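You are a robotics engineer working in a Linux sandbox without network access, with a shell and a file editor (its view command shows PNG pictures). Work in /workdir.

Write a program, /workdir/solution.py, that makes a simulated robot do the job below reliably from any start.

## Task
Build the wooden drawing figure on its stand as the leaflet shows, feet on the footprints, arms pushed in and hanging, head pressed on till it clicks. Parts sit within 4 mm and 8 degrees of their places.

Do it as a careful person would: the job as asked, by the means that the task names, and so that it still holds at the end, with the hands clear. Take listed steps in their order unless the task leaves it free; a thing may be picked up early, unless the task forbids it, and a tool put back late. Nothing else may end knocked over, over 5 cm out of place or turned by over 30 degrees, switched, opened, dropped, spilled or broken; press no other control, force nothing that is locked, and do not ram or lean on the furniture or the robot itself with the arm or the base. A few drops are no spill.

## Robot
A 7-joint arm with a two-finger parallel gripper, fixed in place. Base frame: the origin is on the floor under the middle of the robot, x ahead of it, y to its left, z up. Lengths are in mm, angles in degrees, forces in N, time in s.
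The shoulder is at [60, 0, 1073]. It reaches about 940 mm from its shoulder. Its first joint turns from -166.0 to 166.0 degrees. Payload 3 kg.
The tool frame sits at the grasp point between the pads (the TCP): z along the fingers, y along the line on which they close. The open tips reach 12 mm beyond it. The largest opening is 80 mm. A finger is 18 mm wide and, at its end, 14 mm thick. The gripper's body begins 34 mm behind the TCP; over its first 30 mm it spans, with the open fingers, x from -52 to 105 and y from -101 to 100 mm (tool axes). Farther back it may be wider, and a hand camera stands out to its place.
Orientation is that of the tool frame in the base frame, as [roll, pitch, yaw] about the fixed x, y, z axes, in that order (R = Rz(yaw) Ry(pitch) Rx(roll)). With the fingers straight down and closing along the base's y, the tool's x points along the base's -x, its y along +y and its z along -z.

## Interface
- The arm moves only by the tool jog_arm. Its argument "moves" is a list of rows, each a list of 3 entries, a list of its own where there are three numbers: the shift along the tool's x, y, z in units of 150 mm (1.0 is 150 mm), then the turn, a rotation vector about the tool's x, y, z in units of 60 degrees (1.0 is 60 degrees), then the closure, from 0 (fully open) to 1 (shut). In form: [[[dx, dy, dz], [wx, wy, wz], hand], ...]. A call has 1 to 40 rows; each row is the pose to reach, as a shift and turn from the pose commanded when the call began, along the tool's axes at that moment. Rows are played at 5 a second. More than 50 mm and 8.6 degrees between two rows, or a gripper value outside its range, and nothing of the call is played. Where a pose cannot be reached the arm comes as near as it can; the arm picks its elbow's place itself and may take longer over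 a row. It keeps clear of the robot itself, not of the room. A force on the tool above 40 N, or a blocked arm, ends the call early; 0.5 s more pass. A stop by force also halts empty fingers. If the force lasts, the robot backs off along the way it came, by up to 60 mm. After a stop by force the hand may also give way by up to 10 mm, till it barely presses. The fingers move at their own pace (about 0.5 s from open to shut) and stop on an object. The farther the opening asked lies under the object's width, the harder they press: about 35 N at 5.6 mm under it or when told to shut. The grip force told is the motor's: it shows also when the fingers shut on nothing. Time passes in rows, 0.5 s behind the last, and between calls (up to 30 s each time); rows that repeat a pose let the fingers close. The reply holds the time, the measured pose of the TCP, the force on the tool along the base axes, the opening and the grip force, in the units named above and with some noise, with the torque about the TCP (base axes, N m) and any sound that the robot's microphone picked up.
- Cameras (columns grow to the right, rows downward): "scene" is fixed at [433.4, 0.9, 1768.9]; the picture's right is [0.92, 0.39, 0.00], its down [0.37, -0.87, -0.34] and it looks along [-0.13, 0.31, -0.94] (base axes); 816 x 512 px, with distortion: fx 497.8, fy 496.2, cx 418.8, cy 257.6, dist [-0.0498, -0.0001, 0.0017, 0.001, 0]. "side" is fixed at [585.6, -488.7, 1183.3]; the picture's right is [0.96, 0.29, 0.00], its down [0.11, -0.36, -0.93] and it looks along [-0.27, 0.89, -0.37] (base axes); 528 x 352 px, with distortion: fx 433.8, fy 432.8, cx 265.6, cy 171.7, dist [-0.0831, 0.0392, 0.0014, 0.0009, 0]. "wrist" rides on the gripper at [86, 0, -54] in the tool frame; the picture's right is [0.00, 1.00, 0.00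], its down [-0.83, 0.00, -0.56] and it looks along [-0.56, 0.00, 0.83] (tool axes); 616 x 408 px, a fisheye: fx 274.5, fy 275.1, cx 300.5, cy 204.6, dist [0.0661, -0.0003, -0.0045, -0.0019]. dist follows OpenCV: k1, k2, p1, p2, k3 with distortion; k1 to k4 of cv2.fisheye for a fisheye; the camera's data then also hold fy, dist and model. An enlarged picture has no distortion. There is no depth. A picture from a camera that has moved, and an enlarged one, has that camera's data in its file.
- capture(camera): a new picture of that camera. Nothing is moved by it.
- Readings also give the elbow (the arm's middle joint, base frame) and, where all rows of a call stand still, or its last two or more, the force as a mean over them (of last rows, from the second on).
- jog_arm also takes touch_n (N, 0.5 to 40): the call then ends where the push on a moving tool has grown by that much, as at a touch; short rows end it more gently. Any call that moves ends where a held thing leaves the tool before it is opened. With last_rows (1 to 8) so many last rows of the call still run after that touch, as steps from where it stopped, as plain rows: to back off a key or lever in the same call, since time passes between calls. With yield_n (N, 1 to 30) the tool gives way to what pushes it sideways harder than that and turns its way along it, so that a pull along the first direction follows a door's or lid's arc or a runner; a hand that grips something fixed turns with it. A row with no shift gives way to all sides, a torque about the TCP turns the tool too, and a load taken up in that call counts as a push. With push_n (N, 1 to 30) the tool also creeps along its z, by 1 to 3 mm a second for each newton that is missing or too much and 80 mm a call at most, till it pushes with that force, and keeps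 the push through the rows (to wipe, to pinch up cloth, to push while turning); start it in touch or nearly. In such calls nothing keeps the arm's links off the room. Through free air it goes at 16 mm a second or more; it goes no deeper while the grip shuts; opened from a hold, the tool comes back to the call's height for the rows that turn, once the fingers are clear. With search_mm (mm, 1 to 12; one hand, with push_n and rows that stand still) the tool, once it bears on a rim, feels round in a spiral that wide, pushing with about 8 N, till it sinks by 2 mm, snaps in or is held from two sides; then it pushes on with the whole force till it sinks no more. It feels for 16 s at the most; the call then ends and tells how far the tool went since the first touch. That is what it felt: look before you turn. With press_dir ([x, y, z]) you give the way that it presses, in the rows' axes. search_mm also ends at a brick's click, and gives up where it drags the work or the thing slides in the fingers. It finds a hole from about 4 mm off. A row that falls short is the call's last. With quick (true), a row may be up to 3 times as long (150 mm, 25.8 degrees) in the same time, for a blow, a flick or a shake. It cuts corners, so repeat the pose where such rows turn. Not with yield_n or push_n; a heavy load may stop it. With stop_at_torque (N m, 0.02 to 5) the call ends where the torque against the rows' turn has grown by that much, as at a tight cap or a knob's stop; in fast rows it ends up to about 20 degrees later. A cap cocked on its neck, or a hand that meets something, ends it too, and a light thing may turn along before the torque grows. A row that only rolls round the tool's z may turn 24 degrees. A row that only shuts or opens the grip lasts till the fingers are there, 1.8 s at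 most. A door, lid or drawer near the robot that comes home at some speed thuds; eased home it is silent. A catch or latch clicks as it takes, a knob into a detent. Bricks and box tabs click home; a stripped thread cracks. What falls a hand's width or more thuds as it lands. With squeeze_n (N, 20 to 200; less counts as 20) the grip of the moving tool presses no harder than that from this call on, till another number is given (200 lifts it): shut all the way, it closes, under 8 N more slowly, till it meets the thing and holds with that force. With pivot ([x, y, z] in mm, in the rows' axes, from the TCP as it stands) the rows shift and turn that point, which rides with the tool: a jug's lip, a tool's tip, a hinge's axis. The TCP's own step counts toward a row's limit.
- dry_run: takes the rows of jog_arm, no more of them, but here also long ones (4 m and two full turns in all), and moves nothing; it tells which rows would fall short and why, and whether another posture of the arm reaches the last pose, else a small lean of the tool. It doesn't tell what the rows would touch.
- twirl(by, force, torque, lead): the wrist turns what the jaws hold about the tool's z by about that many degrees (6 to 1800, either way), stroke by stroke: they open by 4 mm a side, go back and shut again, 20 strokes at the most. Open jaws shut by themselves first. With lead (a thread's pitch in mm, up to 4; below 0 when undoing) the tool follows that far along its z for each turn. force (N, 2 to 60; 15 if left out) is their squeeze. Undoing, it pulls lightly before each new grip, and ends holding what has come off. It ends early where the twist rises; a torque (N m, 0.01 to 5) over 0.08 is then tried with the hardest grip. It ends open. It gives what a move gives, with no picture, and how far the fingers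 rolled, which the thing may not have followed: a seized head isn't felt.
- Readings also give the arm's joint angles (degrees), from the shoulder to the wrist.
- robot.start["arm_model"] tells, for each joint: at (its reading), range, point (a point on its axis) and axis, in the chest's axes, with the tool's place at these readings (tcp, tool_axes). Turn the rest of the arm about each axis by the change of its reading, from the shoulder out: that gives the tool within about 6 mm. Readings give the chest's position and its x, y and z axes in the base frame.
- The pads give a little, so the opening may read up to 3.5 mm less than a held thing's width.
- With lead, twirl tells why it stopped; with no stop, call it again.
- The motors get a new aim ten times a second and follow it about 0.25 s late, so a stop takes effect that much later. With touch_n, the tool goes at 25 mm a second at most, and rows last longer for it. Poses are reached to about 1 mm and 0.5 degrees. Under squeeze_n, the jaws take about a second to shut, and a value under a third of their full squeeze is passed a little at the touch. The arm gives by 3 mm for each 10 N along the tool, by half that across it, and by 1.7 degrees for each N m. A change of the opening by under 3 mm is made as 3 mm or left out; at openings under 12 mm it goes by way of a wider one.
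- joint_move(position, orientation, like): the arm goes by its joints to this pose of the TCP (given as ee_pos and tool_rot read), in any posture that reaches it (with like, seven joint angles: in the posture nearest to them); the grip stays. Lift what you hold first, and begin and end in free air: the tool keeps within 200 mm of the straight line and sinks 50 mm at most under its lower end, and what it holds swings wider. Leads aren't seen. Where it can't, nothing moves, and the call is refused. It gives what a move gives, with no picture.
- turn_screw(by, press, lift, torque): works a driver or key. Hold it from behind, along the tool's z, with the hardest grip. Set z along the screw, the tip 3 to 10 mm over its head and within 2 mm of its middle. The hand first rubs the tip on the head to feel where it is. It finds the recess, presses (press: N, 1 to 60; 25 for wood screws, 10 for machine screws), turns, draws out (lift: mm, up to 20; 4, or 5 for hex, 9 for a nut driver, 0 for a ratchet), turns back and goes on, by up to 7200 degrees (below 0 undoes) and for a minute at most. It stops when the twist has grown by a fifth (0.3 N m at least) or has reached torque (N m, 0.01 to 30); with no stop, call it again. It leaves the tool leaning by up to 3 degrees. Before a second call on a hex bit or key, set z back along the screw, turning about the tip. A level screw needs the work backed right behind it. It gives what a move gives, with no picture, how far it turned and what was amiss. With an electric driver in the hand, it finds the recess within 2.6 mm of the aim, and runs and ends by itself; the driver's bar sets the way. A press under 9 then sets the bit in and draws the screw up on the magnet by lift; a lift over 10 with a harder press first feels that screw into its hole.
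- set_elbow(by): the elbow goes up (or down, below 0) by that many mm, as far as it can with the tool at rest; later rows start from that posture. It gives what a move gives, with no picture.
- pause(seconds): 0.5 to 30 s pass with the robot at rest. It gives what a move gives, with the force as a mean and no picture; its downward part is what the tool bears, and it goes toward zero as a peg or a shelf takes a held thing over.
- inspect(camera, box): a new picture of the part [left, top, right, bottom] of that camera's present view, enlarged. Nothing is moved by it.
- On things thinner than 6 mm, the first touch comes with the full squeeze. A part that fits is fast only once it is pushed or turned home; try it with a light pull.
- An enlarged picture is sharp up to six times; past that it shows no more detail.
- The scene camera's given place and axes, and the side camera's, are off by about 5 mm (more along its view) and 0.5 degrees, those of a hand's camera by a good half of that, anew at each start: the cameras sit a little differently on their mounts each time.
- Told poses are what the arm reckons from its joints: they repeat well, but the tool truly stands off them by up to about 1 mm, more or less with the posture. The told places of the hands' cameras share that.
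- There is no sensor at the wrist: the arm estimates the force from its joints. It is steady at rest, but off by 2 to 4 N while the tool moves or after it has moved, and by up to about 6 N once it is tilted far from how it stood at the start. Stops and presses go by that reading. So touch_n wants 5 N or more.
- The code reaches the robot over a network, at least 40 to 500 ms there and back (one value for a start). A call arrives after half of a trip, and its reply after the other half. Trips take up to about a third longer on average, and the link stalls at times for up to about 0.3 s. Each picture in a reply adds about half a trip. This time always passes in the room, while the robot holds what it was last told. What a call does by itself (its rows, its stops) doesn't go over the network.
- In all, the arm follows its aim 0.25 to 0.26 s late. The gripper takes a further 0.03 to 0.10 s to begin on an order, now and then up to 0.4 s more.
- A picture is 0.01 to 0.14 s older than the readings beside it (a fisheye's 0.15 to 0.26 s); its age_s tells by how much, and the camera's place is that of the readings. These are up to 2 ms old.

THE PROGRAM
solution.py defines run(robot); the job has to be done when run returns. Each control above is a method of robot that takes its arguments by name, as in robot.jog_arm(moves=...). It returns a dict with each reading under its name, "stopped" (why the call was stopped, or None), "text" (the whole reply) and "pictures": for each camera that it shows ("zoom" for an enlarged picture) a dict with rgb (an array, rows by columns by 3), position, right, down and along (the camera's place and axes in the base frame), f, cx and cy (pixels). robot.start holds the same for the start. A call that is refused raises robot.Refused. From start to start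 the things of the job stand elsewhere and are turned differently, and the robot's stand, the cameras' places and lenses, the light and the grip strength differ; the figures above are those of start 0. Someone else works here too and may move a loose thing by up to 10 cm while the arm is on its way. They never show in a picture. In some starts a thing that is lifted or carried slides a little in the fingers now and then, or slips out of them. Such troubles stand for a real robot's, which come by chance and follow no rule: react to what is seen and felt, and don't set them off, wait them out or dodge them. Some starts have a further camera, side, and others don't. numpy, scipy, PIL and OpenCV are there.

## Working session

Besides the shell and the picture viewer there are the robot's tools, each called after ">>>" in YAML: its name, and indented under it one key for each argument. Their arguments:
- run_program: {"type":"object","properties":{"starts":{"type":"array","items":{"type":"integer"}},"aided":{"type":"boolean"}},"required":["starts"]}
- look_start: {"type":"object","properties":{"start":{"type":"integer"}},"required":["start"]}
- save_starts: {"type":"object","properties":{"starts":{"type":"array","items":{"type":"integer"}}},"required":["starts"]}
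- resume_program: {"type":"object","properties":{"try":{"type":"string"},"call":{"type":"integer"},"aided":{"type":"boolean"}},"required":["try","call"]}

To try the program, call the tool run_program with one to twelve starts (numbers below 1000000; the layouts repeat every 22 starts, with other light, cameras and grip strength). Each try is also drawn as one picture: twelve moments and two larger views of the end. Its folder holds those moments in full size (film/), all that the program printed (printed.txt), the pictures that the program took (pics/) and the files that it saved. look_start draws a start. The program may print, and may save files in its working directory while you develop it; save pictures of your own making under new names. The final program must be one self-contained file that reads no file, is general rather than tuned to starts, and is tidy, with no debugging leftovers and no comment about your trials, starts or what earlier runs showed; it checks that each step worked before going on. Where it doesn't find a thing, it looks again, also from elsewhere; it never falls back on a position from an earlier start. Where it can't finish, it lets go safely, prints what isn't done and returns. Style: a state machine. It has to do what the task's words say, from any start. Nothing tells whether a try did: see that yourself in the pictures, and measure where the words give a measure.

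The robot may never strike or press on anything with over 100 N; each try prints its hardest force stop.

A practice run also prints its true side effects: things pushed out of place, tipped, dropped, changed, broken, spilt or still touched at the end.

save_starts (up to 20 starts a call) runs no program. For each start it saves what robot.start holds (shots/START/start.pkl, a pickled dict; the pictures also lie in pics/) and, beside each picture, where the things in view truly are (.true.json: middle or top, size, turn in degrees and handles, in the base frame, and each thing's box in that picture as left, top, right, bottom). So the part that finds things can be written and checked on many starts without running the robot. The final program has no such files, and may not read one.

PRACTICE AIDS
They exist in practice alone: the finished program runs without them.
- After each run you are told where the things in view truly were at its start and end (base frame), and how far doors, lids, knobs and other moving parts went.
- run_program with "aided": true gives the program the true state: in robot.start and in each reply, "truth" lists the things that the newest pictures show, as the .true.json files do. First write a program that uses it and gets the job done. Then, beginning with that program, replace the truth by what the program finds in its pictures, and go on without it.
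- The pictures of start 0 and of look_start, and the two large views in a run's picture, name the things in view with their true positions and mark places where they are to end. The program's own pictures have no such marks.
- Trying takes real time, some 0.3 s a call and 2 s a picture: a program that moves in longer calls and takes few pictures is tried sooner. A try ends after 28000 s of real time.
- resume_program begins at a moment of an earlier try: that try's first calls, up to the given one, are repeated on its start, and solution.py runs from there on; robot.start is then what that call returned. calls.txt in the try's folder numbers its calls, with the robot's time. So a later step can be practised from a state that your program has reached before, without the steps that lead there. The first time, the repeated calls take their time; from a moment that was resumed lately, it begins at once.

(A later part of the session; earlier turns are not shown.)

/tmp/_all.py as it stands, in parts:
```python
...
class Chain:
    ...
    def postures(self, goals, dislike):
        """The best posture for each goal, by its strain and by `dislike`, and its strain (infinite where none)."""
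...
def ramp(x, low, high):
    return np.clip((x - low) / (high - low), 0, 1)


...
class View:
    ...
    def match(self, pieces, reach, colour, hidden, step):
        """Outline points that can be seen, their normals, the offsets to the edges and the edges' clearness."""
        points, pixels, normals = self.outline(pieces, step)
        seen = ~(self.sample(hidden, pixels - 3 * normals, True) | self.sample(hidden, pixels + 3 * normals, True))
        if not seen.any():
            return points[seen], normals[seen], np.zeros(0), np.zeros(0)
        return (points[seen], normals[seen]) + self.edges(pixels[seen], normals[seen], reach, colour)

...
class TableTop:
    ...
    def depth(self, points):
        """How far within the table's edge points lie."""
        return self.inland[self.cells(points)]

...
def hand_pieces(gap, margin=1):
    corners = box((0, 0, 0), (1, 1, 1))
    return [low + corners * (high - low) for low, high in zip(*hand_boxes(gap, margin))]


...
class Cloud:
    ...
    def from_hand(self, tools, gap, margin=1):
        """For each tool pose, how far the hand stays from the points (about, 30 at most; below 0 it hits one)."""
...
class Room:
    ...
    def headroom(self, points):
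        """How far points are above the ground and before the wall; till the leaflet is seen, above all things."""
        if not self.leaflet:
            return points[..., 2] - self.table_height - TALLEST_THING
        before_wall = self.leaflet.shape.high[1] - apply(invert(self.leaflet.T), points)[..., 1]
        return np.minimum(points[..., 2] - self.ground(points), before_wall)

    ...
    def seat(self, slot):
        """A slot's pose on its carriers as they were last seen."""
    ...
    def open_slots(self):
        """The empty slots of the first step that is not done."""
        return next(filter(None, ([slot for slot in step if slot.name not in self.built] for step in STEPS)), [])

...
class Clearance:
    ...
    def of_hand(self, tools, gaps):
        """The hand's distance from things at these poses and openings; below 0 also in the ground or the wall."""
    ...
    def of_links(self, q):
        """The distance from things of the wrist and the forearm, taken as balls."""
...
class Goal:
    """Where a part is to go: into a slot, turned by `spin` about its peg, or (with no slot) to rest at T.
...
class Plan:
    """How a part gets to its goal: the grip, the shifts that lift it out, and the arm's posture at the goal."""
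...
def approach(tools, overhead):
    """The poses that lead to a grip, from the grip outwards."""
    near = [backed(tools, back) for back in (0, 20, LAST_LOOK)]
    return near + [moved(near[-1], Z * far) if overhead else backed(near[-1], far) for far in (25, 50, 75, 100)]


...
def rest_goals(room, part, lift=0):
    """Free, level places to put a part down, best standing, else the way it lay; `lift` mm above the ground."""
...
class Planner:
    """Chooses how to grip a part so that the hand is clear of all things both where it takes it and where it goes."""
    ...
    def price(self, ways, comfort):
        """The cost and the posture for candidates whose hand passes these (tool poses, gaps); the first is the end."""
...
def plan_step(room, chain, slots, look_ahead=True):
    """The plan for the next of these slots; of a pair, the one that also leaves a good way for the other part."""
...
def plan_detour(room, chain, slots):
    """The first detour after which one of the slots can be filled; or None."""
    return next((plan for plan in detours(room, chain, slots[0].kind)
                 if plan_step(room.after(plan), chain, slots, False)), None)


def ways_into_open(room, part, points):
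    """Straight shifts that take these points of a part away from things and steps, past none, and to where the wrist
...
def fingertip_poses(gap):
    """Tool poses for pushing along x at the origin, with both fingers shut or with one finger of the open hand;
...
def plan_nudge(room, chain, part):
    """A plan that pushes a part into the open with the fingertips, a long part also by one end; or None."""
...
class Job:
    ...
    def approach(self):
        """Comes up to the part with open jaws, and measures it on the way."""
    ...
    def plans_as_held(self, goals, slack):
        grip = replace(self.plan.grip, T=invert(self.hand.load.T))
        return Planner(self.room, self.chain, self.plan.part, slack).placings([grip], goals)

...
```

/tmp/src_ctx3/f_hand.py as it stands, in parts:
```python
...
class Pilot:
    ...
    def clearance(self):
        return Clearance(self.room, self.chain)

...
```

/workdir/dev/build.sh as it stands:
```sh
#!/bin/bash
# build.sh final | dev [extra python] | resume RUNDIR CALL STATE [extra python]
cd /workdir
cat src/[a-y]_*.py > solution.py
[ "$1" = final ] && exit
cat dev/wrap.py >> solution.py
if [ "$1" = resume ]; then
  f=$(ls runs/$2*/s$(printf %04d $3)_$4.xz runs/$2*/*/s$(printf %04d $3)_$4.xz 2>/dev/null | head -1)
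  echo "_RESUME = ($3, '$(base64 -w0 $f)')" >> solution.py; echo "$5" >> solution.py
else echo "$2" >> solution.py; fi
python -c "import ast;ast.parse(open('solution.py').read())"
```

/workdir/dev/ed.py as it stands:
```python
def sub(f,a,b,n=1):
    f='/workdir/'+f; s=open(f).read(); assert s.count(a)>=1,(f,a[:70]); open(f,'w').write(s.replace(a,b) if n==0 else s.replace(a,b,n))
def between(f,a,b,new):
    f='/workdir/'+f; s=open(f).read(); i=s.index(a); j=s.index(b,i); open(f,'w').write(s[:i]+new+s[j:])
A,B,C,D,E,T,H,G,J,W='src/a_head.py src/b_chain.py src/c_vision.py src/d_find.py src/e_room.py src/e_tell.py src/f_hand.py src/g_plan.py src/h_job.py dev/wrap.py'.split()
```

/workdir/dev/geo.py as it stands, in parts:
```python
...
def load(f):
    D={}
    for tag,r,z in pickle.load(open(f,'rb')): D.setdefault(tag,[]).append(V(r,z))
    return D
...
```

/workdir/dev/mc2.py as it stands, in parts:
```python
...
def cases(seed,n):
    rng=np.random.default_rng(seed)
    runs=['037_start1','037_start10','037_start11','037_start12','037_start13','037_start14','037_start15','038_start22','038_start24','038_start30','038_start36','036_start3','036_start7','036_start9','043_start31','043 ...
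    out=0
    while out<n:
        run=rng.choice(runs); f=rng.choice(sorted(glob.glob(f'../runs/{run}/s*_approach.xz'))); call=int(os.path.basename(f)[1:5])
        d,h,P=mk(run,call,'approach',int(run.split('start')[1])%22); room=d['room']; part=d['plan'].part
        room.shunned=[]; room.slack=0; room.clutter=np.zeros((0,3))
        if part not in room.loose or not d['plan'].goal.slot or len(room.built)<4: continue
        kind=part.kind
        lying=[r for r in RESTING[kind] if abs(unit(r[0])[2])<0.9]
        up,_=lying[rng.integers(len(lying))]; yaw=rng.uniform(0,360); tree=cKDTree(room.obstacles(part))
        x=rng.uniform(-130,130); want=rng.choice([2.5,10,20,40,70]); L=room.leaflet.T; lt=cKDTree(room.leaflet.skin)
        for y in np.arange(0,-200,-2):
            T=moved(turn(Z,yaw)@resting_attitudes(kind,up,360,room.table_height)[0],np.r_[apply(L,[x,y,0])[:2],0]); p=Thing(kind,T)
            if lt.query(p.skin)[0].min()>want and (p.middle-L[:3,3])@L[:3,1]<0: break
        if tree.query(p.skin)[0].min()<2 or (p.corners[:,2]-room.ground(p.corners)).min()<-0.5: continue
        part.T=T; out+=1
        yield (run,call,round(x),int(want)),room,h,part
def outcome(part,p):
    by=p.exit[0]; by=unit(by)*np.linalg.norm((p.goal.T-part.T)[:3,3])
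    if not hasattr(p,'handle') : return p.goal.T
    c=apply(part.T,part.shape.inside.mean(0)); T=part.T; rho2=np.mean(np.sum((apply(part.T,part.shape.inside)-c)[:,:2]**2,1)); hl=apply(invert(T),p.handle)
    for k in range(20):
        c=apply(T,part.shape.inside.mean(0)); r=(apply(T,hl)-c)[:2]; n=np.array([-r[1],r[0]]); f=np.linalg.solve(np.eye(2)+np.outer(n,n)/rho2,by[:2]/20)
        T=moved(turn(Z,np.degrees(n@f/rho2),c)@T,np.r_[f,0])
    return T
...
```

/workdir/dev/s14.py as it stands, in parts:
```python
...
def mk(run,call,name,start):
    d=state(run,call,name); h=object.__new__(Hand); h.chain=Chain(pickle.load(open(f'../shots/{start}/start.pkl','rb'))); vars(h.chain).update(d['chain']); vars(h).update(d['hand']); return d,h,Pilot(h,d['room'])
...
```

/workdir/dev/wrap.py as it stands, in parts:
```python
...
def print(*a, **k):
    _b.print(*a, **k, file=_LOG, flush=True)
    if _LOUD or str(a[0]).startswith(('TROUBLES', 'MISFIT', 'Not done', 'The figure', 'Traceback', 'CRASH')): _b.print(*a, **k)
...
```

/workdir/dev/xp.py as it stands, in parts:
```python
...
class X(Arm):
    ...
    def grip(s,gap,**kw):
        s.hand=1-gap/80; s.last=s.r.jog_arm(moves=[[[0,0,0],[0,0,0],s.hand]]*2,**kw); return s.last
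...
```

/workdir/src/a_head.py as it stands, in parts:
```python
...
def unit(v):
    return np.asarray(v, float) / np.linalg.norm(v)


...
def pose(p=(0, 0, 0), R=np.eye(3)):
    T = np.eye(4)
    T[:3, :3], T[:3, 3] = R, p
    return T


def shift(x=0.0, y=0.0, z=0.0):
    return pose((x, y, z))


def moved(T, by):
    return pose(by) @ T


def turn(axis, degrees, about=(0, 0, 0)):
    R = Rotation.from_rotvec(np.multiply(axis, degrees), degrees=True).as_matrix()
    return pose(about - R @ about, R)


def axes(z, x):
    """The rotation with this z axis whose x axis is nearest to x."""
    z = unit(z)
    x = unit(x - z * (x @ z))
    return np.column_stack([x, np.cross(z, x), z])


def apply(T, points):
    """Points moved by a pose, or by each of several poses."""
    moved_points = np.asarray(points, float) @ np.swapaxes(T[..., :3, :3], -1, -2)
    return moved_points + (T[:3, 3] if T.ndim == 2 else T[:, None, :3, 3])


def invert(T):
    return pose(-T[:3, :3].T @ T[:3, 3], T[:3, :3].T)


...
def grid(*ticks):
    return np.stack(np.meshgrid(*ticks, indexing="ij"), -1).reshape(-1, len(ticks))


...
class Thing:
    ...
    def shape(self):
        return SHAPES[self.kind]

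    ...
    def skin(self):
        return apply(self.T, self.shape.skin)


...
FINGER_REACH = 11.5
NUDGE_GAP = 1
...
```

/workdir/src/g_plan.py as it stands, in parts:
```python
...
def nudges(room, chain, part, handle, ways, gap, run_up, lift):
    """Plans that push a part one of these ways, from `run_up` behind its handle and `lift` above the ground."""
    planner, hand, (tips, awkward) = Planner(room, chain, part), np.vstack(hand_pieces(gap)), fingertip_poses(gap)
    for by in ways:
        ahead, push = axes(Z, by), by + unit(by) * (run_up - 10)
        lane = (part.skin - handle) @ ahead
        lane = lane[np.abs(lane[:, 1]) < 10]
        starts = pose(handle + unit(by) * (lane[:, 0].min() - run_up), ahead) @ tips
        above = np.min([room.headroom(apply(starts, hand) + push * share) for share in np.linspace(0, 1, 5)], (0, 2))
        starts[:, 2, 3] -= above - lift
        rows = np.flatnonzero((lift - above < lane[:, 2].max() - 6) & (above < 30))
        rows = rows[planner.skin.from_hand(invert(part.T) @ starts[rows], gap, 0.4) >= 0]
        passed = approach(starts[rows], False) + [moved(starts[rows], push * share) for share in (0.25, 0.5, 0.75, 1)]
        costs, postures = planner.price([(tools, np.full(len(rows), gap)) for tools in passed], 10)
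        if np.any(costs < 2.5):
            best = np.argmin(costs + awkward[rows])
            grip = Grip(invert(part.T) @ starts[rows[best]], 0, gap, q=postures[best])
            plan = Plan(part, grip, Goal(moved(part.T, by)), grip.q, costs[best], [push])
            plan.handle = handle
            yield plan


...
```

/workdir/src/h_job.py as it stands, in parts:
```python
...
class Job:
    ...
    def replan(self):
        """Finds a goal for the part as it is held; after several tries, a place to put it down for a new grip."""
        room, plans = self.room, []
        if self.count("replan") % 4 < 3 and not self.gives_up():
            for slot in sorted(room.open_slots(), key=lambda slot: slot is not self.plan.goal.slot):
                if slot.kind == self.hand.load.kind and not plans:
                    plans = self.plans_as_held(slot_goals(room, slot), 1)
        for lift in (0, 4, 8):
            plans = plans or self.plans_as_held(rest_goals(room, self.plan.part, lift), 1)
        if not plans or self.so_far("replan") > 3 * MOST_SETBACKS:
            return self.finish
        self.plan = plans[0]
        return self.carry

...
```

```bash
cd /workdir/dev; cat > s29.py <<'E'
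from s14 import *
d,h,P=mk('043_start31',1271,'choose',9); room=d['room']; part=room.loose[0]; room.slack=2; room.shunned=[]; chain=h.chain
L=room.leaflet.T
body = apply(part.T, part.shape.inside)
for z in (11,-132):
  handle=body[np.abs(part.shape.inside[:, 2] - z) < 22].mean(0); pts=part.skin[np.linalg.norm(part.skin - handle, axis=1) < 25]
  ways=ways_into_open(room,part,pts); print('handle',apply(invert(L),handle))
  for by in ways[:12:2]:
   out=[]
   for run_up,lift in ((13,0.1),(12,5)):
    for gap in (1,80):
        planner, hand, (tips, awkward) = Planner(room, chain, part), np.vstack(hand_pieces(gap)), fingertip_poses(gap)
        ahead, push = axes(Z, by), by + unit(by) * (run_up - 10)
        lane = (part.skin - handle) @ ahead
        lane = lane[np.abs(lane[:, 1]) < 10]
        starts = pose(handle + unit(by) * (lane[:, 0].min() - run_up), ahead) @ tips
        above = np.min([room.headroom(apply(starts, hand) + push * share) for share in np.linspace(0, 1, 5)], (0, 2))
        starts[:, 2, 3] -= above - lift
        rows = np.flatnonzero((lift - above < lane[:, 2].max() - 6) & (above < 30)); n=[len(rows)]
        rows = rows[planner.skin.from_hand(invert(part.T) @ starts[rows], gap, 0.4) >= 0]; n.append(len(rows))
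        for tools in approach(starts[rows], False)[:1]:
            sp=planner.clearance.of_hand(tools,gap); n.append(int((sp>=0).sum())); n.append(round(sp.max(),1))
        r2=rows[sp>=0]
        if len(r2):
            q,s=chain.postures(starts[r2],lambda q:9*ramp(planner.clearance.of_links(q),25,0)); n.append(round(planner.clearance.of_links(q).max()))
            passed = approach(starts[r2], False) + [moved(starts[r2], push * share) for share in (0.25, 0.5, 0.75, 1)]
            n.append(int(np.all([planner.clearance.of_hand(t,gap)>=0 for t in passed],0).sum()))
        out.append(n)
   print(np.round(by@L[:3,:3])[:2],str(out).replace('np.float64',''))
E
python s29.py
```

```text
handle [ 59.35 -28.68  12.5 ]
[ 28. -28.] [[240, 106, 2, (1.6), -44, 1], [318, 246, 12, (4.9), -31, 1], [234, 125, 7, (5.5), -40, 2], [316, 277, 18, (7.9), -17, 2]]
[ 35. -20.] [[243, 119, 5, (2.6), -44, 0], [318, 243, 9, (6.1), -33, 1], [238, 139, 8, (7.3), -42, 0], [314, 286, 16, (8.4), -33, 1]]
[  8. -29.] [[237, 62, 0, (-7.9)], [311, 209, 4, (2.9), -19, 0], [231, 57, 0, (-5.2)], [303, 216, 8, (7.5), -23, 2]]
[  0. -20.] [[243, 64, 0, (-7.9)], [321, 206, 4, (5.2), -18, 1], [236, 59, 0, (-3.0)], [319, 203, 5, (4.8), -17, 3]]
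[ 39. -10.] [[244, 157, 6, (11.0), -44, 0], [320, 308, 14, (8.6), 32, 1], [244, 208, 16, (11.1), 18, 2], [318, 311, 18, (11.2), 24, 4]]
[-10. -17.] [[244, 76, 2, (7.6), -9, 1], [321, 209, 8, (8.0), 6, 1], [235, 68, 1, (8.1), -9, 0], [320, 209, 13, (8.8), 17, 5]]
handle [-59.14 -15.02   4.4 ]Traceback (most recent call last):
  File "/workdir/dev/s29.py", line 22, in <module>
    sp=planner.clearance.of_hand(tools,gap); n.append(int((sp>=0).sum())); n.append(round(sp.max(),1))
                                                                                          ~~~~~~^^
    return umr_maximum(a, axis, None, out, keepdims, initial, where)
ValueError: zero-size array to reduction operation maximum which has no identity
```

```bash
cd /workdir/dev; cat > s30.py <<'E'
from s14 import *
import t12
d,h,P=mk('043_start31',1271,'choose',9); room=d['room']; part=room.loose[0]; room.slack=2; room.shunned=[]; chain=h.chain
L=room.leaflet.T
def fp(gap):
    sides = [(0, 0), (0, 12), (0, -12)] if gap == NUDGE_GAP else [(0, roll) for roll in (8, -8, 20,-20, 32, -32)]
    options = np.array([(*side, *row) for side in sides for row in grid(range(0, 360, 15), range(-60,61,10))])
    poses = [shift(y=aside) @ turn(Z, yaw) @ turn(Y, 180 + lean) @ turn(X, roll)
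             @ shift(0, -np.sign(roll) * (gap / 2 + 7), -FINGER_REACH) for aside, roll, yaw, lean in options]
    return np.array(poses), np.abs(options) @ [0.05, 0.01, 0, 0.01] + np.abs(np.sin(np.radians(2 * options[:, 2]))),options
body = apply(part.T, part.shape.inside)
for z in (11,-30):
  handle=body[np.abs(part.shape.inside[:, 2] - z) < 22].mean(0); pts=part.skin[np.linalg.norm(part.skin - handle, axis=1) < 25]
  ways=ways_into_open(room,part,pts); print('handle',apply(invert(L),handle))
  for by in ways[:16:2]:
   out=[]; t=time.time()
   for run_up,lift in ((12,5),):
    for gap in (1,80):
        planner, hand, (tips, awkward,opt) = Planner(room, chain, part), np.vstack(hand_pieces(gap)), fp(gap)
        ahead, push = axes(Z, by), by + unit(by) * (run_up - 10)
        lane = (part.skin - handle) @ ahead
        lane = lane[np.abs(lane[:, 1]) < 10]
        starts = pose(handle + unit(by) * (lane[:, 0].min() - run_up), ahead) @ tips
        above = np.min([room.headroom(apply(starts, hand) + push * share) for share in np.linspace(0, 1, 5)], (0, 2))
        starts[:, 2, 3] -= above - lift
        rows = np.flatnonzero((lift - above < lane[:, 2].max() - 6) & (above < 30)); n=[len(rows)]
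        rows = rows[planner.skin.from_hand(invert(part.T) @ starts[rows], gap, 0.4) >= 0]; n.append(len(rows))
        passed = approach(starts[rows], False) + [moved(starts[rows], push * share) for share in (0.25, 0.5, 0.75, 1)]
        ok=np.array([planner.clearance.of_hand(t,gap)>=0 for t in passed]); n.append([int(ok[:k].all(0).sum()) for k in (1,3,7,11)])
        c,q=planner.price([(tools, np.full(len(rows), gap)) for tools in passed], 10); n.append(int(np.isfinite(c).sum()))
        if np.isfinite(c).any(): n.append((round(float(c.min()),1),opt[rows[c.argmin()]].tolist()))
        out.append(n)
   print(np.round(by@L[:3,:3])[:2],str(out).replace('np.float64',''),'%.1fs'%(time.time()-t))
E
python s30.py
```

```text
handle [ 59.35 -28.68  12.5 ]
[ 28. -28.] [[611, 355, [33, 16, 5, 5], 0], [1329, 1164, [75, 29, 12, 10], 0]] 4.2s
[ 35. -20.] [[616, 378, [39, 16, 3, 3], 0], [1326, 1222, [93, 33, 11, 7], 0]] 4.2s
[  8. -29.] [[602, 177, [2, 2, 0, 0], 0], [1291, 880, [41, 27, 14, 11], 0]] 2.6s
[  0. -20.] [[614, 185, [0, 0, 0, 0], 0], [1334, 851, [34, 27, 21, 13], 0]] 2.7s
[ 39. -10.] [[627, 604, [42, 30, 4, 3], 0], [1335, 1306, [95, 58, 17, 13], 0]] 5.0s
[-10. -17.] [[612, 198, [10, 8, 4, 4], 0], [1335, 868, [56, 44, 33, 22], 0]] 3.1s
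[-35. -20.] [[589, 227, [19, 14, 5, 2], 0], [1258, 894, [116, 83, 56, 31], 0]] 3.4s
[-77. -21.] [[578, 238, [27, 19, 9, 1], 0], [1213, 880, [155, 123, 77, 21], 0]] 3.4s
handle [ 30.8  -25.84   8.97]
[ 43. -25.] [[440, 275, [14, 6, 1, 1], 0], [727, 679, [36, 19, 6, 4], 0]] 2.7s
[ 15. -26.] [[243, 121, [9, 9, 4, 4], 0], [360, 352, [17, 16, 6, 4], 0]] 1.6s
[ 21. -21.] [[242, 114, [8, 8, 3, 3], 0], [370, 346, [11, 10, 3, 2], 0]] 1.6s
[  8. -29.] [[241, 109, [8, 8, 2, 1], 0], [354, 348, [16, 14, 5, 1], 0]] 1.6s
[ -5. -19.] [[243, 71, [4, 4, 1, 1], 0], [364, 320, [14, 14, 8, 5], 0]] 1.4s
[-21. -21.] [[243, 44, [0, 0, 0, 0], 0], [356, 229, [15, 15, 10, 10], 0]] 1.1s
[-35. -20.] [[603, 259, [13, 10, 6, 4], 0], [1223, 877, [51, 40, 32, 12], 0]] 3.1s
[-58. -16.] [[596, 266, [20, 16, 7, 3], 0], [1266, 958, [103, 72, 51, 24], 0]] 3.4s
```

```bash
cd /workdir/dev; sed -e 's/approach(starts\[rows\], False)/approach(starts[rows], True)/' -e 's/for z in (11,-30)/for z in (11,)/' s30.py > s31.py; python s31.py; sed -n '/^class Room/,/^class Clearance/p' ../src/e_room.py
```

```text
handle [ 59.35 -28.68  12.5 ]
[ 28. -28.] [[611, 355, [33, 16, 13, 13], 0], [1329, 1164, [75, 29, 24, 21], 0]] 4.3s
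[ 35. -20.] [[616, 378, [39, 16, 14, 12], 0], [1326, 1222, [93, 33, 30, 24], 0]] 4.5s
[  8. -29.] [[602, 177, [2, 2, 2, 1], 0], [1291, 880, [41, 27, 25, 20], 0]] 3.0s
[  0. -20.] [[614, 185, [0, 0, 0, 0], 0], [1334, 851, [34, 27, 24, 16], 0]] 2.9s
[ 39. -10.] [[627, 604, [42, 30, 25, 21], 0], [1335, 1306, [95, 58, 43, 36], 0]] 5.2s
[-10. -17.] [[612, 198, [10, 8, 6, 5], 0], [1335, 868, [56, 44, 43, 25], 0]] 3.1s
[-35. -20.] [[589, 227, [19, 14, 10, 6], 0], [1258, 894, [116, 83, 79, 43], 0]] 3.4s
[-77. -21.] [[578, 238, [27, 19, 19, 3], 0], [1213, 880, [155, 123, 111, 31], 0]] 3.5s
class Room:
    """What is known of the table and the things on it.

    `shunned` lists tool poses at which a step went wrong. Plans may cut the safety margins by `slack`.
    """

    def __init__(self):
        self.table_height = NOMINAL_TABLE_HEIGHT
        self.table = None
        self.stand = self.leaflet = self.hanger = None
        self.boards, self.loose, self.built = [], [], {}
        self.clutter = np.zeros((0, 3))
        self.shunned, self.slack = [], 0

    def fixtures(self):
        return [thing for thing in (self.stand, self.leaflet, self.hanger) if thing]

    def parts(self):
        return self.loose + list(self.built.values())

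    def ground(self, points):
        """The height of what lies under each point: table, board or stand."""
        height = np.full(points.shape[:-1], float(self.table_height))
        for board in self.boards:
            within = np.all(np.abs(apply(invert(board.T), points)[..., :2]) < board.shape.high[:2] + 2, -1)
            height[within] = board.T[2, 3]
        if self.stand:
            within = np.linalg.norm(points[..., :2] - self.stand.T[:2, 3], axis=-1) < self.stand.shape.high[0] + 2
            height[within] = self.stand.T[2, 3]
        return height

    def headroom(self, points):
        """How far points are above the ground and before the wall; till the leaflet is seen, above all things."""
        if not self.leaflet:
            return points[..., 2] - self.table_height - TALLEST_THING
        before_wall = self.leaflet.shape.high[1] - apply(invert(self.leaflet.T), points)[..., 1]
        return np.minimum(points[..., 2] - self.ground(points), before_wall)

    def obstacles(self, without=None):
        pins = [apply(board.T, BOARD_PINS) for board in self.boards
                if not self.hanger or np.linalg.norm(self.hanger.T[:3, 3] - board.T[:3, 3]) > 200]
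        things = [thing.skin for thing in self.fixtures() + self.parts() if thing is not without]
        return np.vstack([self.clutter] + pins + things)

    def drawn(self, name):
        """A slot's pose as the leaflet shows it."""
        return self.stand.T @ SLOTS[name].T

    def seat(self, slot):
        """A slot's pose on its carriers as they were last seen."""
        T = self.drawn(slot.name)
        if not slot.carriers:
            return T
        if slot.kind == "arm":
            return self.built["chest block"].T @ invert(self.drawn("chest block")) @ T
        tips = [Z * self.built[name].shape.high[2] for name in slot.carriers]
        seen = np.array([apply(self.built[name].T, tip) for name, tip in zip(slot.carriers, tips)])
        drawn = np.array([apply(self.drawn(name), tip) for name, tip in zip(slot.carriers, tips)])
        twist = azimuth_of((seen[-1] - seen[0]) @ T[:3, :3]) if len(tips) > 1 else 0
        return moved(T @ turn(Z, twist), np.mean(seen - drawn, 0))

    def misfit(self, slot):
        """How far a built part stands out of its seat, and how far it is turned about its peg where that matters."""
        local = invert(self.seat(slot)) @ self.built[slot.name].T
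        return local[:3, 3] @ slot.axis, 0.0 if slot.kind in ROUND else rotation_vector(local[:3, :3]) @ slot.axis

    def sits_within(self, slot, most_out, most_spin):
        out, spin = self.misfit(slot)
        return out <= most_out and abs(spin) <= most_spin

    def open_slots(self):
        """The empty slots of the first step that is not done."""
        return next(filter(None, ([slot for slot in step if slot.name not in self.built] for step in STEPS)), [])

    def after(self, plan):
        """The room as it will be once a plan is carried out."""
        room, slot = copy.copy(self), plan.goal.slot
        room.loose = [other for other in self.loose if other is not plan.part]
        if slot:
            room.built = {**self.built, slot.name: Thing(slot.kind, self.seat(slot))}
        else:
            room.loose.append(Thing(plan.part.kind, plan.goal.T))
        return room


class Clearance:
```

```bash
cd /workdir/dev; cat > s32.py <<'E'
from mc2 import *
def shifted(room,by):
    r=copy.copy(room); r.stand=Thing('stand',moved(room.stand.T,by)); r.built={k:Thing(p.kind,moved(p.T,by)) for k,p in room.built.items()}; return r
def attempt(tag,room,h,part):
    room.slack=2; T0=part.T; L=room.leaflet.T; x=((part.middle-room.stand.T[:3,3])@L[:3,0]); out=[]
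    slots=room.open_slots(); same=[p for p in room.loose if p.kind==part.kind and p is not part]
    if same: room.built[slots[0].name]=Thing(part.kind,room.seat(slots[0])); room.loose.remove(same[0]); slots=slots[1:]
    for name,by in (('front',[0,-42,0]),('diag',[-np.sign(x)*30,-30,0]),('side',[-np.sign(x)*42,0,0])):
        r=shifted(room,L[:3,:3]@by); part.T=T0; res='none'
        if plan_step(r,h.chain,slots) or plan_detour(r,h.chain,slots): res='grip'
        for k in range(3):
            if not res.startswith('none'): break
            p=plan_nudge(r,h.chain,part)
            if not p: res+=' NO'; break
            part.T=outcome(part,p); res+=' n'
            if plan_step(r,h.chain,slots) or plan_detour(r,h.chain,slots): res='ok:'+res
        out.append((name,res))
    print(tag,part.kind,'edge',room.table.depth(room.stand.T[None,:3,3]),out,flush=True)
if sys.argv[1]=='1':
    d,h,P=mk('043_start31',1271,'choose',9); d['room'].shunned=[]; attempt('31',d['room'],h,d['room'].loose[0])
for i,(tag,room,h,part) in enumerate(cases(int(sys.argv[1]),30)):
    if str(i) in sys.argv[2].split(','): attempt(tag[1:],room,h,part)
E
export OMP_NUM_THREADS=1 OPENBLAS_NUM_THREADS=1; (timeout 560 python s32.py 1 8,29,23 > /tmp/mcC1.txt 2>&1 &) ; sleep 2; timeout 560 python s32.py 2 14,19,16 > /tmp/mcC2.txt 2>&1; sleep 5; cat /tmp/mcC?.txt
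```

```text
31 arm edge [169.75] [('front', 'none n n NO'), ('diag', 'none n n n'), ('side', 'none n n n')]
(592, 111, 2) waist ball edge [160.] [('front', 'none NO'), ('diag', 'none n NO'), ('side', 'none NO')]
(784, -14, 10) arm edge [175.5] [('front', 'ok:none n'), ('diag', 'grip'), ('side', 'grip')]
(419, 29, 2) chest block edge [169.75] [('front', 'ok:none n n n'), ('diag', 'ok:none n'), ('side', 'none n n n')]
```

```bash
cd /workdir; dev/build.sh resume 043_start32 597 choose; grep -c "" solution.py; cat /tmp/mcC1.txt
```

```text
2438
31 arm edge [169.75] [('front', 'none n n NO'), ('diag', 'none n n n'), ('side', 'none n n n')]
```

>>> resume_program:
  try: "043_start32"
  call: 597

```text
start 32: the program ran to its end; ended at 952 s after 147 calls; force stops 0; side effects: none; picture: runs/045_start32/film.png
truly, at the start (base frame, mm): figure stand middle [306.0, 438.0, 761.0], turned -63.0 degrees; wooden lower leg middle [30.0, 622.0, 799.0], turned -46.0 degrees; wooden thigh middle [23.0, 837.0, 791.0], turned 53.0 degrees; wooden arm middle [342.0, 215.0, 755.0], turned 154.0 degrees; wooden lower leg middle [178.0, 740.0, 799.0], turned 32.0 degrees; wooden thigh middle [91.0, 677.0, 791.0], turned -170.0 degrees; wooden arm middle [425.0, 239.0, 756.0], turned -172.0 degrees; wooden hip block middle [584.0, 209.0, 784.0], turned 14.0 degrees; wooden waist ball middle [47.0, 784.0, 758.0], turned 179.0 degrees; wooden chest block middle [474.0, 152.0, 786.0], turned -80.0 degrees; wooden head middle [541.0, 267.0, 762.0], turned -54.0 degrees; body parts board middle [475.0, 264.0, 820.0], turned -47.0 degrees
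truly, at the end (base frame, mm): figure stand middle [306.0, 438.0, 761.0], turned -63.0 degrees; wooden lower leg middle [288.0, 447.0, 812.0], turned -62.0 degrees; wooden thigh middle [314.0, 422.0, 888.0], turned 20.0 degrees; wooden arm middle [342.0, 215.0, 755.0], turned 154.0 degrees; wooden lower leg middle [303.0, 417.0, 812.0], turned -61.0 degrees; wooden thigh middle [298.0, 453.0, 888.0], turned 66.0 degrees; wooden arm middle [425.0, 239.0, 756.0], turned -172.0 degrees; wooden hip block middle [306.0, 438.0, 952.0], turned 118.0 degrees; wooden waist ball middle [306.0, 438.0, 960.0], turned 54.0 degrees; wooden chest block middle [307.0, 438.0, 1006.0], turned -62.0 degrees; wooden head middle [632.0, 162.0, 754.0], turned -108.0 degrees; body parts board middle [475.0, 264.0, 820.0], turned -47.0 degrees
TROUBLES ['597 choose: the head cannot be gripped where it is', '628 approach: something has been moved']
MISFIT {'right lower leg': [0.7, 0.6], 'left lower leg': [0.6, 0.7], 'left thigh': [-0.2, 0.0], 'right thigh': [-0.1, 0.0], 'hip block': [-0.7, 0.5], 'waist ball': [0.2, 0.0], 'chest block': [0.5, 0.3]}
Not done: the head is not on the figure; the right arm is not on the figure; the left arm is not on the figure.
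```

```bash
cd /workdir; grep -v "built .*sup [01].[789]\|built .*sup 1.00" runs/045_start32/log.txt | cut -c1-190 | head -70; ls runs/045_start32/*.jpg | tail -5
```

```text
  PLAN head tilt 75 cost 2.60 | z 36.7 open 35/51 tw 0 | pick lean 27 | place lean 54 from 87 cam down spin 105 | exit [  0.   0. 160.]
[597|0s|338] choose
  TROUBLE choose: the head cannot be gripped where it is
[597|0s|339] recover
[598|736s|340] choose
[598|736s|340] survey
    parts [('arm', [343, 215, 754], 87), ('arm', [425, 239, 756], 88), ('head', [402, 493, 755], 86)] strays 0
[624|766s|358] choose
  PLAN NUDGE head by [16.3 60.9  0. ] lean 41 cost 0.1
[624|766s|365] approach
    loose head        n1 sup 0.95/20 d [-0.5 -0.8 -0. ] [-0.  -0.   1.8]
    strays seen
  TROUBLE approach: something has been moved
[628|779s|371] recover
[629|780s|371] choose
[629|780s|371] survey
    parts [('arm', [343, 215, 756], 89), ('arm', [426, 239, 756], 88), ('head', [402, 492, 755], 88)] strays 0
[655|811s|389] choose
  PLAN NUDGE head by [16.3 60.9  0. ] lean 41 cost 1.1
[655|811s|401] approach
    loose head        n1 sup 1.00/19 d [-0.5  0.3 -0. ] [-0.  -0.   2.1]
    strays seen
    loose head        n2 sup 0.99/244 d [-0.4  0.1 -1.6] [-0.2 -0.6 -1. ]
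[663|836s|411] reach_in
[666|840s|413] nudge
[670|846s|415] find_figure
[685|865s|425] check
[697|876s|435] choose
[697|876s|435] survey
    parts [('head', [404, 502, 755], 85), ('arm', [432, 251, 765], 88)] strays 443
[721|903s|453] choose
  PLAN REST head tilt 85 cost 5.35 | z 29.5 open 31/54 tw 15 | pick lean 45 | place lean 45 from 53 cam up spin 0 | exit [ 0.  0. 50.]
[721|903s|466] approach
    loose head        n1 sup 0.94/54 d [-0.5 -0.3 -0. ] [-0.  -0.   0.1]
    loose head        n2 sup 0.95/310 d [-0.6  0.7 -1.4] [-0.2 -0.7  0.4]
[730|930s|477] reach_in
[733|935s|479] take
[735|938s|480] carry
[738|944s|484] check_hold
    held  head        sup 1.00/204 d [ 1.4 -2.9  0.6] [-22.6 -12.4  -9.4] gap 29.2
[740|945s|486] replan
[740|945s|486] finish
TROUBLES ['597 choose: the head cannot be gripped where it is', '628 approach: something has been moved']
MISFIT {'right lower leg': [0.7, 0.6], 'left lower leg': [0.6, 0.7], 'left thigh': [-0.2, 0.0], 'right thigh': [-0.1, 0.0], 'hip block': [-0.7, 0.5], 'waist ball': [0.2, 0.0], 'chest block':
Not done: the head is not on the figure; the right arm is not on the figure; the left arm is not on the figure.
runs/045_start32/f0663_loose_head.jpg
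runs/045_start32/f0697_built_chest_block.jpg
runs/045_start32/f0727_loose_head.jpg
runs/045_start32/f0730_loose_head.jpg
runs/045_start32/f0740_held_head.jpg
```

```bash
cd /workdir; cat > /tmp/e.py <<'E'
exec(open('/workdir/dev/ed.py').read())
sub(J,'''        for lift in (0, 4, 8):
            plans = plans or self.plans_as_held(rest_goals(room, self.plan.part, lift), 1)
''','''        hanging = Thing(self.hand.load.kind, pose(self.hand.at[:3, 3], axes(-Z, X)) @ self.hand.load.T)
        for part, lift in product((self.plan.part, hanging), (0, 4, 8, 16)):
            plans = plans or self.plans_as_held(rest_goals(room, part, lift), 1)
''')
sub(G,'''            plan = Plan(part, grip, Goal(moved(part.T, by)), grip.q, costs[best], [push])
            plan.handle = handle
            yield plan
''','''            yield Plan(part, grip, Goal(moved(part.T, by)), grip.q, costs[best], [push])
''')
E
python /tmp/e.py; awk 'length>120' src/*.py; dev/build.sh resume 045_start32 738 check_hold
```

```text
    for end in (body[np.abs(part.shape.inside[:, 2] - z) < 22].mean(0) for z in (part.shape.low[2], part.shape.high[2])[:2 * (part.shape.radius > 40)]):
```

>>> resume_program:
  try: "045_start32"
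  call: 738

```text
start 32: the program ran to its end; ended at 1470 s after 414 calls; force stops 0; side effects: none; picture: runs/046_start32/film.png
truly, at the start (base frame, mm): figure stand middle [306.0, 438.0, 761.0], turned -63.0 degrees; wooden lower leg middle [30.0, 622.0, 799.0], turned -46.0 degrees; wooden thigh middle [23.0, 837.0, 791.0], turned 53.0 degrees; wooden arm middle [342.0, 215.0, 755.0], turned 154.0 degrees; wooden lower leg middle [178.0, 740.0, 799.0], turned 32.0 degrees; wooden thigh middle [91.0, 677.0, 791.0], turned -170.0 degrees; wooden arm middle [425.0, 239.0, 756.0], turned -172.0 degrees; wooden hip block middle [584.0, 209.0, 784.0], turned 14.0 degrees; wooden waist ball middle [47.0, 784.0, 758.0], turned 179.0 degrees; wooden chest block middle [474.0, 152.0, 786.0], turned -80.0 degrees; wooden head middle [541.0, 267.0, 762.0], turned -54.0 degrees; body parts board middle [475.0, 264.0, 820.0], turned -47.0 degrees
truly, at the end (base frame, mm): figure stand middle [306.0, 438.0, 761.0], turned -63.0 degrees; wooden lower leg middle [288.0, 447.0, 812.0], turned -62.0 degrees; wooden thigh middle [314.0, 422.0, 888.0], turned 20.0 degrees; wooden arm middle [321.0, 410.0, 954.0], turned 117.0 degrees; wooden lower leg middle [303.0, 417.0, 812.0], turned -61.0 degrees; wooden thigh middle [298.0, 453.0, 888.0], turned 66.0 degrees; wooden arm middle [292.0, 466.0, 954.0], turned -63.0 degrees; wooden hip block middle [306.0, 438.0, 952.0], turned 117.0 degrees; wooden waist ball middle [306.0, 438.0, 960.0], turned 53.0 degrees; wooden chest block middle [306.0, 438.0, 1006.0], turned -63.0 degrees; wooden head middle [306.0, 438.0, 1057.0], turned -127.0 degrees; body parts board middle [475.0, 264.0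, 820.0], turned -47.0 degrees
TROUBLES ['873 approach: something has been moved']
MISFIT {'right lower leg': [-0.1, 0.1], 'left lower leg': [-0.2, 0.5], 'left thigh': [0.4, 0.0], 'right thigh': [0.9, 0.0], 'hip block': [-0.8, -0.7], 'waist ball': [-0.4, 0.0], 'chest block': [0.4, -0.9], 'head': [-0.3, 0.0], 'right arm': [0.5, 0.0], 'left arm': [-0.1, 0.7]}
The figure is built.
```

```bash
cd /workdir; cat > /tmp/e.py <<'E'
exec(open('/workdir/dev/ed.py').read())
between(G,'''    body = apply(part.T, part.shape.inside)
    handles =''','''    for first, last in''','''    shape, body = part.shape, apply(part.T, part.shape.inside)
    handles = [(body.mean(0), ways_into_open(room, part, part.skin))]
    for height in (shape.low[2], shape.high[2]) if shape.radius > 40 else ():
        end = body[np.abs(shape.inside[:, 2] - height) < 22].mean(0)
        handles.append((end, ways_into_open(room, part, part.skin[np.linalg.norm(part.skin - end, axis=1) < 25])))
''')
E
python /tmp/e.py; awk 'length>120' src/*.py; awk '/^\[7[4-9][0-9]\|/,/^\[83[0-9]\|/' runs/043_start29/log.txt | grep -v "built .*sup [01].[789].*drawn" | cut -c1-170 | head -60; echo; awk '/^\[42[0-9]\|/,/^\[49[0-9]\|/' runs/043_start25/log.txt | grep -v "built .*sup [01].[789]\|built .*sup 1.00" | cut -c1-170 | head -40
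```

```text
[425|601s|566] choose
[425|601s|566] search
[425|601s|566] survey
    parts [('arm', [642, -162, 757], 87), ('head', [735, -114, 762], 76)] strays 2552
[451|638s|589] choose
[451|638s|589] search
[451|638s|589] check
    built waist ball      n4 sup 0.15/96 vs drawn [-2.4 -4.3 -1.5] [ 0. -0.  0.]
  TROUBLE check: the waist ball is not to be seen in its place
[463|655s|601] recover
[464|658s|602] find_figure
[476|672s|613] check
    built waist ball      n4 sup 0.04/107 vs drawn [0.2 0.6 1.5] [0. 0. 0.]
[488|686s|625] choose
[488|686s|625] survey
    parts [('arm', [643, -163, 758], 87), ('head', [735, -114, 762], 74)] strays 2430
[509|713s|645] choose
[509|713s|645] search
[509|713s|645] survey
    parts [('chest block', [668, -228, 785], 0), ('waist ball', [740, -122, 765], 92), ('arm', [501, -211, 757], 89), ('arm', [649, -154, 756], 88)] strays 16
[536|751s|670] choose
  PLAN waist ball tilt 92 cost 2.76 | z 10.0 open 34/50 tw 0 over | pick lean 19 | place lean 80 from -2 cam down spin 345 | exit [  0.   0. 100.]
[536|751s|672] approach
    loose waist ball  n1 sup 0.69/35 d [ 0.  -0.4  0. ] [-0.  0.  2.]
    strays seen
  TROUBLE approach: something has been moved
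[541|762s|677] recover
[542|763s|678] choose
[542|763s|678] survey
    parts [('head', [734, -114, 763], 77), ('chest block', [668, -229, 785], 0), ('arm', [501, -211, 755], 88), ('arm', [643, -162, 757], 86)] strays 0
[566|793s|699] choose
[566|793s|699] search
[566|793s|699] survey
    parts [('waist ball', [522, 415, 759], 27)] strays 0
[592|832s|721] choose
  PLAN waist ball tilt 27 cost 0.12 | z 14.4 open 34/50 tw 0 | pick lean 17 | place lean 10 from 6 cam down spin 15 | exit [ 0.  0. 50.]
[592|832s|722] approach
    loose waist ball  n1 sup 0.87/39 d [ 0.9 -1.7 -0. ] [ 0.  -0.   0.3]
    loose waist ball  n2 sup 0.83/290 d [-0.5  0.3 -1.7] [0.2 0.  1.1]
[600|847s|731] reach_in
```

```bash
cd /workdir; n=$(grep -n "TROUBLE check: the right arm" runs/043_start29/log.txt | cut -d: -f1); sed -n "$((n-52)),$((n+3))p" runs/043_start29/log.txt | grep -v "built .*n[69] sup [01].[789].*drawn\|built .*n[69] sup 1.00" | cut -c1-170; grep -n "PLAN\|TROUBLE " runs/043_start29/log.txt | tail -14 | cut -c1-170
```

```text
    held  arm         sup 0.74/215 d [ 3.3 -0.1  1.9] [-1.4  2.3 -1.3] gap 10.1
[700|981s|830] align
    sights h 70 []
    sights h 28 [([-8, -9, 27], 0.45)]
    held  arm         sup 0.77/224 d [ 0.2 -2.5  0.9] [-32.8  -0.7 -25.7] gap 10.1
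    built chest block     n1 sup 0.98/93 vs drawn [-0.2 -0.  -0.8] [ 0.1  0.  -0.5]
[707|987s|837] push_in
    hover err [0.3, 0.36, 0.44] hop [0. 0. 0.]
    leanfit 0.99/139  tip [-2.6  0.3  0.3] lean 0.0 F [ 2.3  0.1 -0.4]
    leanfit 0.93/134  tip [4.5 0.2 0.2] lean 3.2 F [-0.6  1.4 -1. ]
    leanfit 0.89/122  tip [ 6.6  0.2 -0.6] lean 4.8 F [-0.3 -0.1 -2.1]
    leanfit 0.95/131  tip [ 5.2  0.5 -1.8] lean 3.7 F [ 1.1  0.6 -0.3]
    leanfit 0.95/133  tip [ 5.3 -0.2  0.8] lean 3.4 F [ 1.8  1.5 -0.4]
    leanfit 0.96/136  tip [5.4 0.5 2.9] lean 3.6 F [ 2.   0.9 -1.5]
    leanfit 0.96/137  tip [5.5 0.6 2.2] lean 3.3 F [ 3.2  1.  -0.2]
    leanfit 0.97/135  tip [5.4 0.5 2.6] lean 3.4 F [ 3.4  0.6 -1.4]
    leanfit 0.98/131  tip [ 5.9 -0.3  1.1] lean 3.9 F [ 2.8  2.1 -0.3]
    leanfit 0.95/133  tip [ 5.8  1.1 -0.8] lean 3.4 F [ 2.6  0.6 -0.9]
    leanfit 0.83/132  tip [ 5.2  0.5 -1.5] lean 2.9 F [1.2 1.1 1. ]
    leanfit 0.93/134  tip [5.7 0.4 0.6] lean 3.5 F [1.  1.2 0.1]
    held  arm         sup 0.86/230 d [-0.2 -0.2 -0.3] [-3.6 -0.7 -2.9] gap 10.1
    hover err [0.01, 0.01, 0.76] hop [1.2 1.5 0.5]
    leanfit 0.96/135  tip [-3.4  1.9  1.2] lean 0.8 F [-0.2 -1.  -0.2]
    leanfit 0.85/136  tip [5.5 2.3 1.1] lean 3.1 F [ 1.3  0.4 -0.3]
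    leanfit 0.82/133  tip [ 5.4  2.4 -0.1] lean 3.4 F [2.3 2.1 2.3]
    leanfit 0.89/130  tip [ 5.4  1.4 -1.3] lean 4.1 F [ 2.5 -0.9  0.7]
    leanfit 0.83/135  tip [5.2 1.5 1.2] lean 2.5 F [ 3.3  0.6 -1.3]
    leanfit 0.80/147  tip [5.1 2.3 3.3] lean 1.1 F [ 3.6  1.7 -2.9]
    leanfit 0.79/126  tip [10.   2.2  3.5] lean 5.5 F [ 1.3  0.5 -1.1]
    leanfit 0.80/105  tip [11.5  2.1  2. ] lean 7.9 F [ 2.4 -0.2  0.7]
    leanfit 0.75/106  tip [10.7  2.9  1.1] lean 7.8 F [ 3.6 -1.   1.6]
    leanfit 0.76/138  tip [10.3  2.   3.3] lean 4.0 F [2.4 0.4 0.3]
    leanfit 0.84/174  tip [9.6 2.  5.3] lean 1.9 F [ 3.2  0.8 -1.2]
    leanfit 0.73/120  tip [14.7  2.3  5.4] lean 7.6 F [ 0.6  1.4 -0.7]
    leanfit 0.82/99  tip [15.6  1.6  4.1] lean 9.4 F [-0.   1.4  1.4]
    leanfit 0.72/98  tip [15.   2.3  3.2] lean 9.8 F [ 0.3  0.4 -0.6]
    leanfit 0.67/132  tip [15.   1.8  5.7] lean 7.5 F [2.5 1.  0.6]
    leanfit 0.72/173  tip [15.3  2.3  7.3] lean 3.1 F [ 2.5 -0.2 -0.6]
    leanfit 0.79/156  tip [14.3  1.5  8.3] lean 0.8 F [ 2.5 -0.9  0.2]
    hover err [0.96, 1.15, 8.33] hop [-0.  0.  0.]
[803|1078s|1028] release
      heard thud call 804
[806|1083s|1032] check
    built right arm       n9 sup 0.09/478 vs drawn [-5.6  1.6 -5. ] [-32.1   0.2  -0. ]
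  TROUBLE check: the right arm is not to be seen in its place
[831|1112s|1055] recover
[832|1116s|1056] find_figure
[847|1137s|1070] check
208:  PLAN REST head tilt 77 cost 5.89 | z 31.1 open 35/51 tw 0 over | pick lean 24 | place lean 24 from 53 cam up spin 0 | exit 
226:  PLAN head tilt 76 cost 1.00 | z 36.5 open 31/47 tw 0 over | pick lean 26 | place lean 50 from 105 cam down spin 105 | exit [ 0.  0. 50.]
269:  PLAN right arm tilt 87 cost 9.58 | z -91.5 open 12/28 tw 0 | pick lean 43 | place lean 84 from 40 cam up spin -90 | exit [ 0.  0. 50.]
329:  TROUBLE check: the right arm is not to be seen in its place
346:  PLAN right arm tilt 88 cost 21.93 | z -67.0 open 14/30 tw 0 over | pick lean 12 | place lean 58 from 117 cam up spin -45 | exit [  0.   0. 160.]
380:  TROUBLE choose: the arm cannot be gripped where it is
386:  PLAN NUDGE arm by [ 29.9 -25.1   0. ] lean 40 cost 0.0
407:  PLAN NUDGE arm by [ 25.1 -29.9   0. ] lean 40 cost 0.5
428:  PLAN REST arm tilt 90 cost 7.59 | z -119.9 open 8/30 tw 15 | pick lean 20 | place lean 20 from 9 cam down spin 0 | exit [ 0.  0. 50.]
435:  TROUBLE carry: there is no clear way to the part's place
438:  PLAN REST arm tilt 90 cost 7.89 | z -120.0 open 8/30 tw 15 | pick lean 20 | place lean 20 from -20 cam down spin 0 | exit 
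443:  PLAN REST arm tilt 90 cost 8.82 | z -119.6 open 8/30 tw 15 | pick lean 32 | place lean 32 from -51 cam down spin 0 | exit 
463:  PLAN left arm tilt 90 cost 2.44 | z -45.0 open 16/32 tw 0 | pick lean 10 | place lean 11 from -63 cam up spin -90 | exit [ 0.  0. 50.]
502:  PLAN left arm tilt 5 cost 1.72 | z -40.5 open 16/32 tw 0 | pick lean 53 | place lean 50 from 0 cam down spin 0 | exit 
```

```bash
cd /workdir; cat > dev/s33.py <<'E'
import glob,re
R=[]
for f in sorted(glob.glob('/workdir/runs/0[3-9]*/log.txt')):
    run=f.split('/')[3]
    if int(run[:3])<36: continue
    L=open(f).read().split('\n'); p=None
    for i,l in enumerate(L):
        m=re.match(r'  PLAN (\w+) arm tilt (\d+) cost (\S+) \| z (\S+) .*place lean (\d+) from (\S+) cam (\S+) spin (\S+)',l)
        if m: p=m.groups(); sup=[]; sg=[]
        if p and 'held  arm' in l: sup.append(float(l.split('sup ')[1][:4]))
        if p and 'sights h' in l: sg.append(len(eval(l.split(None,3)[3])))
        if l.endswith('push_in') and p:
            j=i+1
            while not L[j].startswith('['): j+=1
            n=sum('leanfit' in x for x in L[i:j]); thud=any('thud' in x for x in L[j:j+3]); tr=[x for x in L[i:j] if 'TROUBLE' in x]
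            R.append((float(p[3]),p[4],p[5],p[6],p[7],p[2],min(sup),sg,n,'THUD'*thud,tr[0][10:50] if tr else '',run[:3]+'_'+run.split('start')[1]))
print(len(R))
for r in sorted(R):
    if r[0]<-60 or r[8]>12 or r[9] or r[10]: print(*r)
import collections
print(collections.Counter(r[8] for r in R if r[0]>=-60))
E
python dev/s33.py
```

```text
47
-92.0 36 -57 up -90 4.03 0.93 [1, 2] 4   043_25
-91.5 84 40 up -90 9.58 0.74 [0, 1] 29 THUD  043_29
-90.7 30 -45 up -90 3.57 0.93 [1, 2] 4   037_13
-90.7 39 116 up -75 3.19 0.88 [1, 2] 7   043_27
-90.7 41 120 up -75 3.59 0.89 [1, 2] 4   036_5
-90.7 52 -72 up -60 23.20 0.98 [1, 2] 4   043_23
-90.7 52 -75 up -60 23.20 0.95 [1, 2] 4   037_1
-89.4 26 -67 down -75 7.42 0.97 [1, 2] 4   036_3
-81.1 85 44 up -75 8.15 0.91 [0, 2] 7   036_7
-77.4 45 121 up -60 2.38 0.87 [1, 2] 4   038_36
-77.4 57 -69 up -45 2.66 0.96 [1, 2] 4   038_30
-77.0 15 -34 up -90 2.91 0.92 [1, 2] 8   038_36
-77.0 43 -65 up -60 22.31 0.98 [1, 2] 4   037_12
-77.0 43 117 up -60 2.09 0.96 [1, 2] 29   037_14
-68.7 55 -64 up -60 22.75 0.4 [1, 2] 4 THUD  042_26
-67.4 55 101 up 45 3.06 0.71 [1, 2] 4 THUD  037_14
-67.0 21 152 up -90 10.23 0.94 [1, 2] 4   036_3
-67.0 25 -25 up -90 2.75 0.96 [1, 2] 4   036_7
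-67.0 28 117 up -75 4.08 0.97 [1, 2] 4   037_15
-67.0 58 117 up -45 21.93 0.89 [1, 2] 4   043_29
-66.0 35 123 up -60 5.01 0.91 [1, 2] 4   046_32
-66.0 35 124 up -60 4.03 0.97 [1, 2] 7   037_10
-65.0 38 118 up -45 21.76 0.89 [1, 2] 4   037_11
-65.0 56 106 up -25 1.70 0.95 [1, 2] 9   038_22
-64.5 98 -68 up -17 4.15 0.87 [1, 2] 4   042_26
-64.1 15 -37 up -60 6.37 0.94 [1, 2] 4   036_5
-63.3 17 -30 up -60 3.30 0.88 [1, 2] 4   037_10
Counter({4: 13, 8: 3, 7: 2, 11: 1, 12: 1})
```

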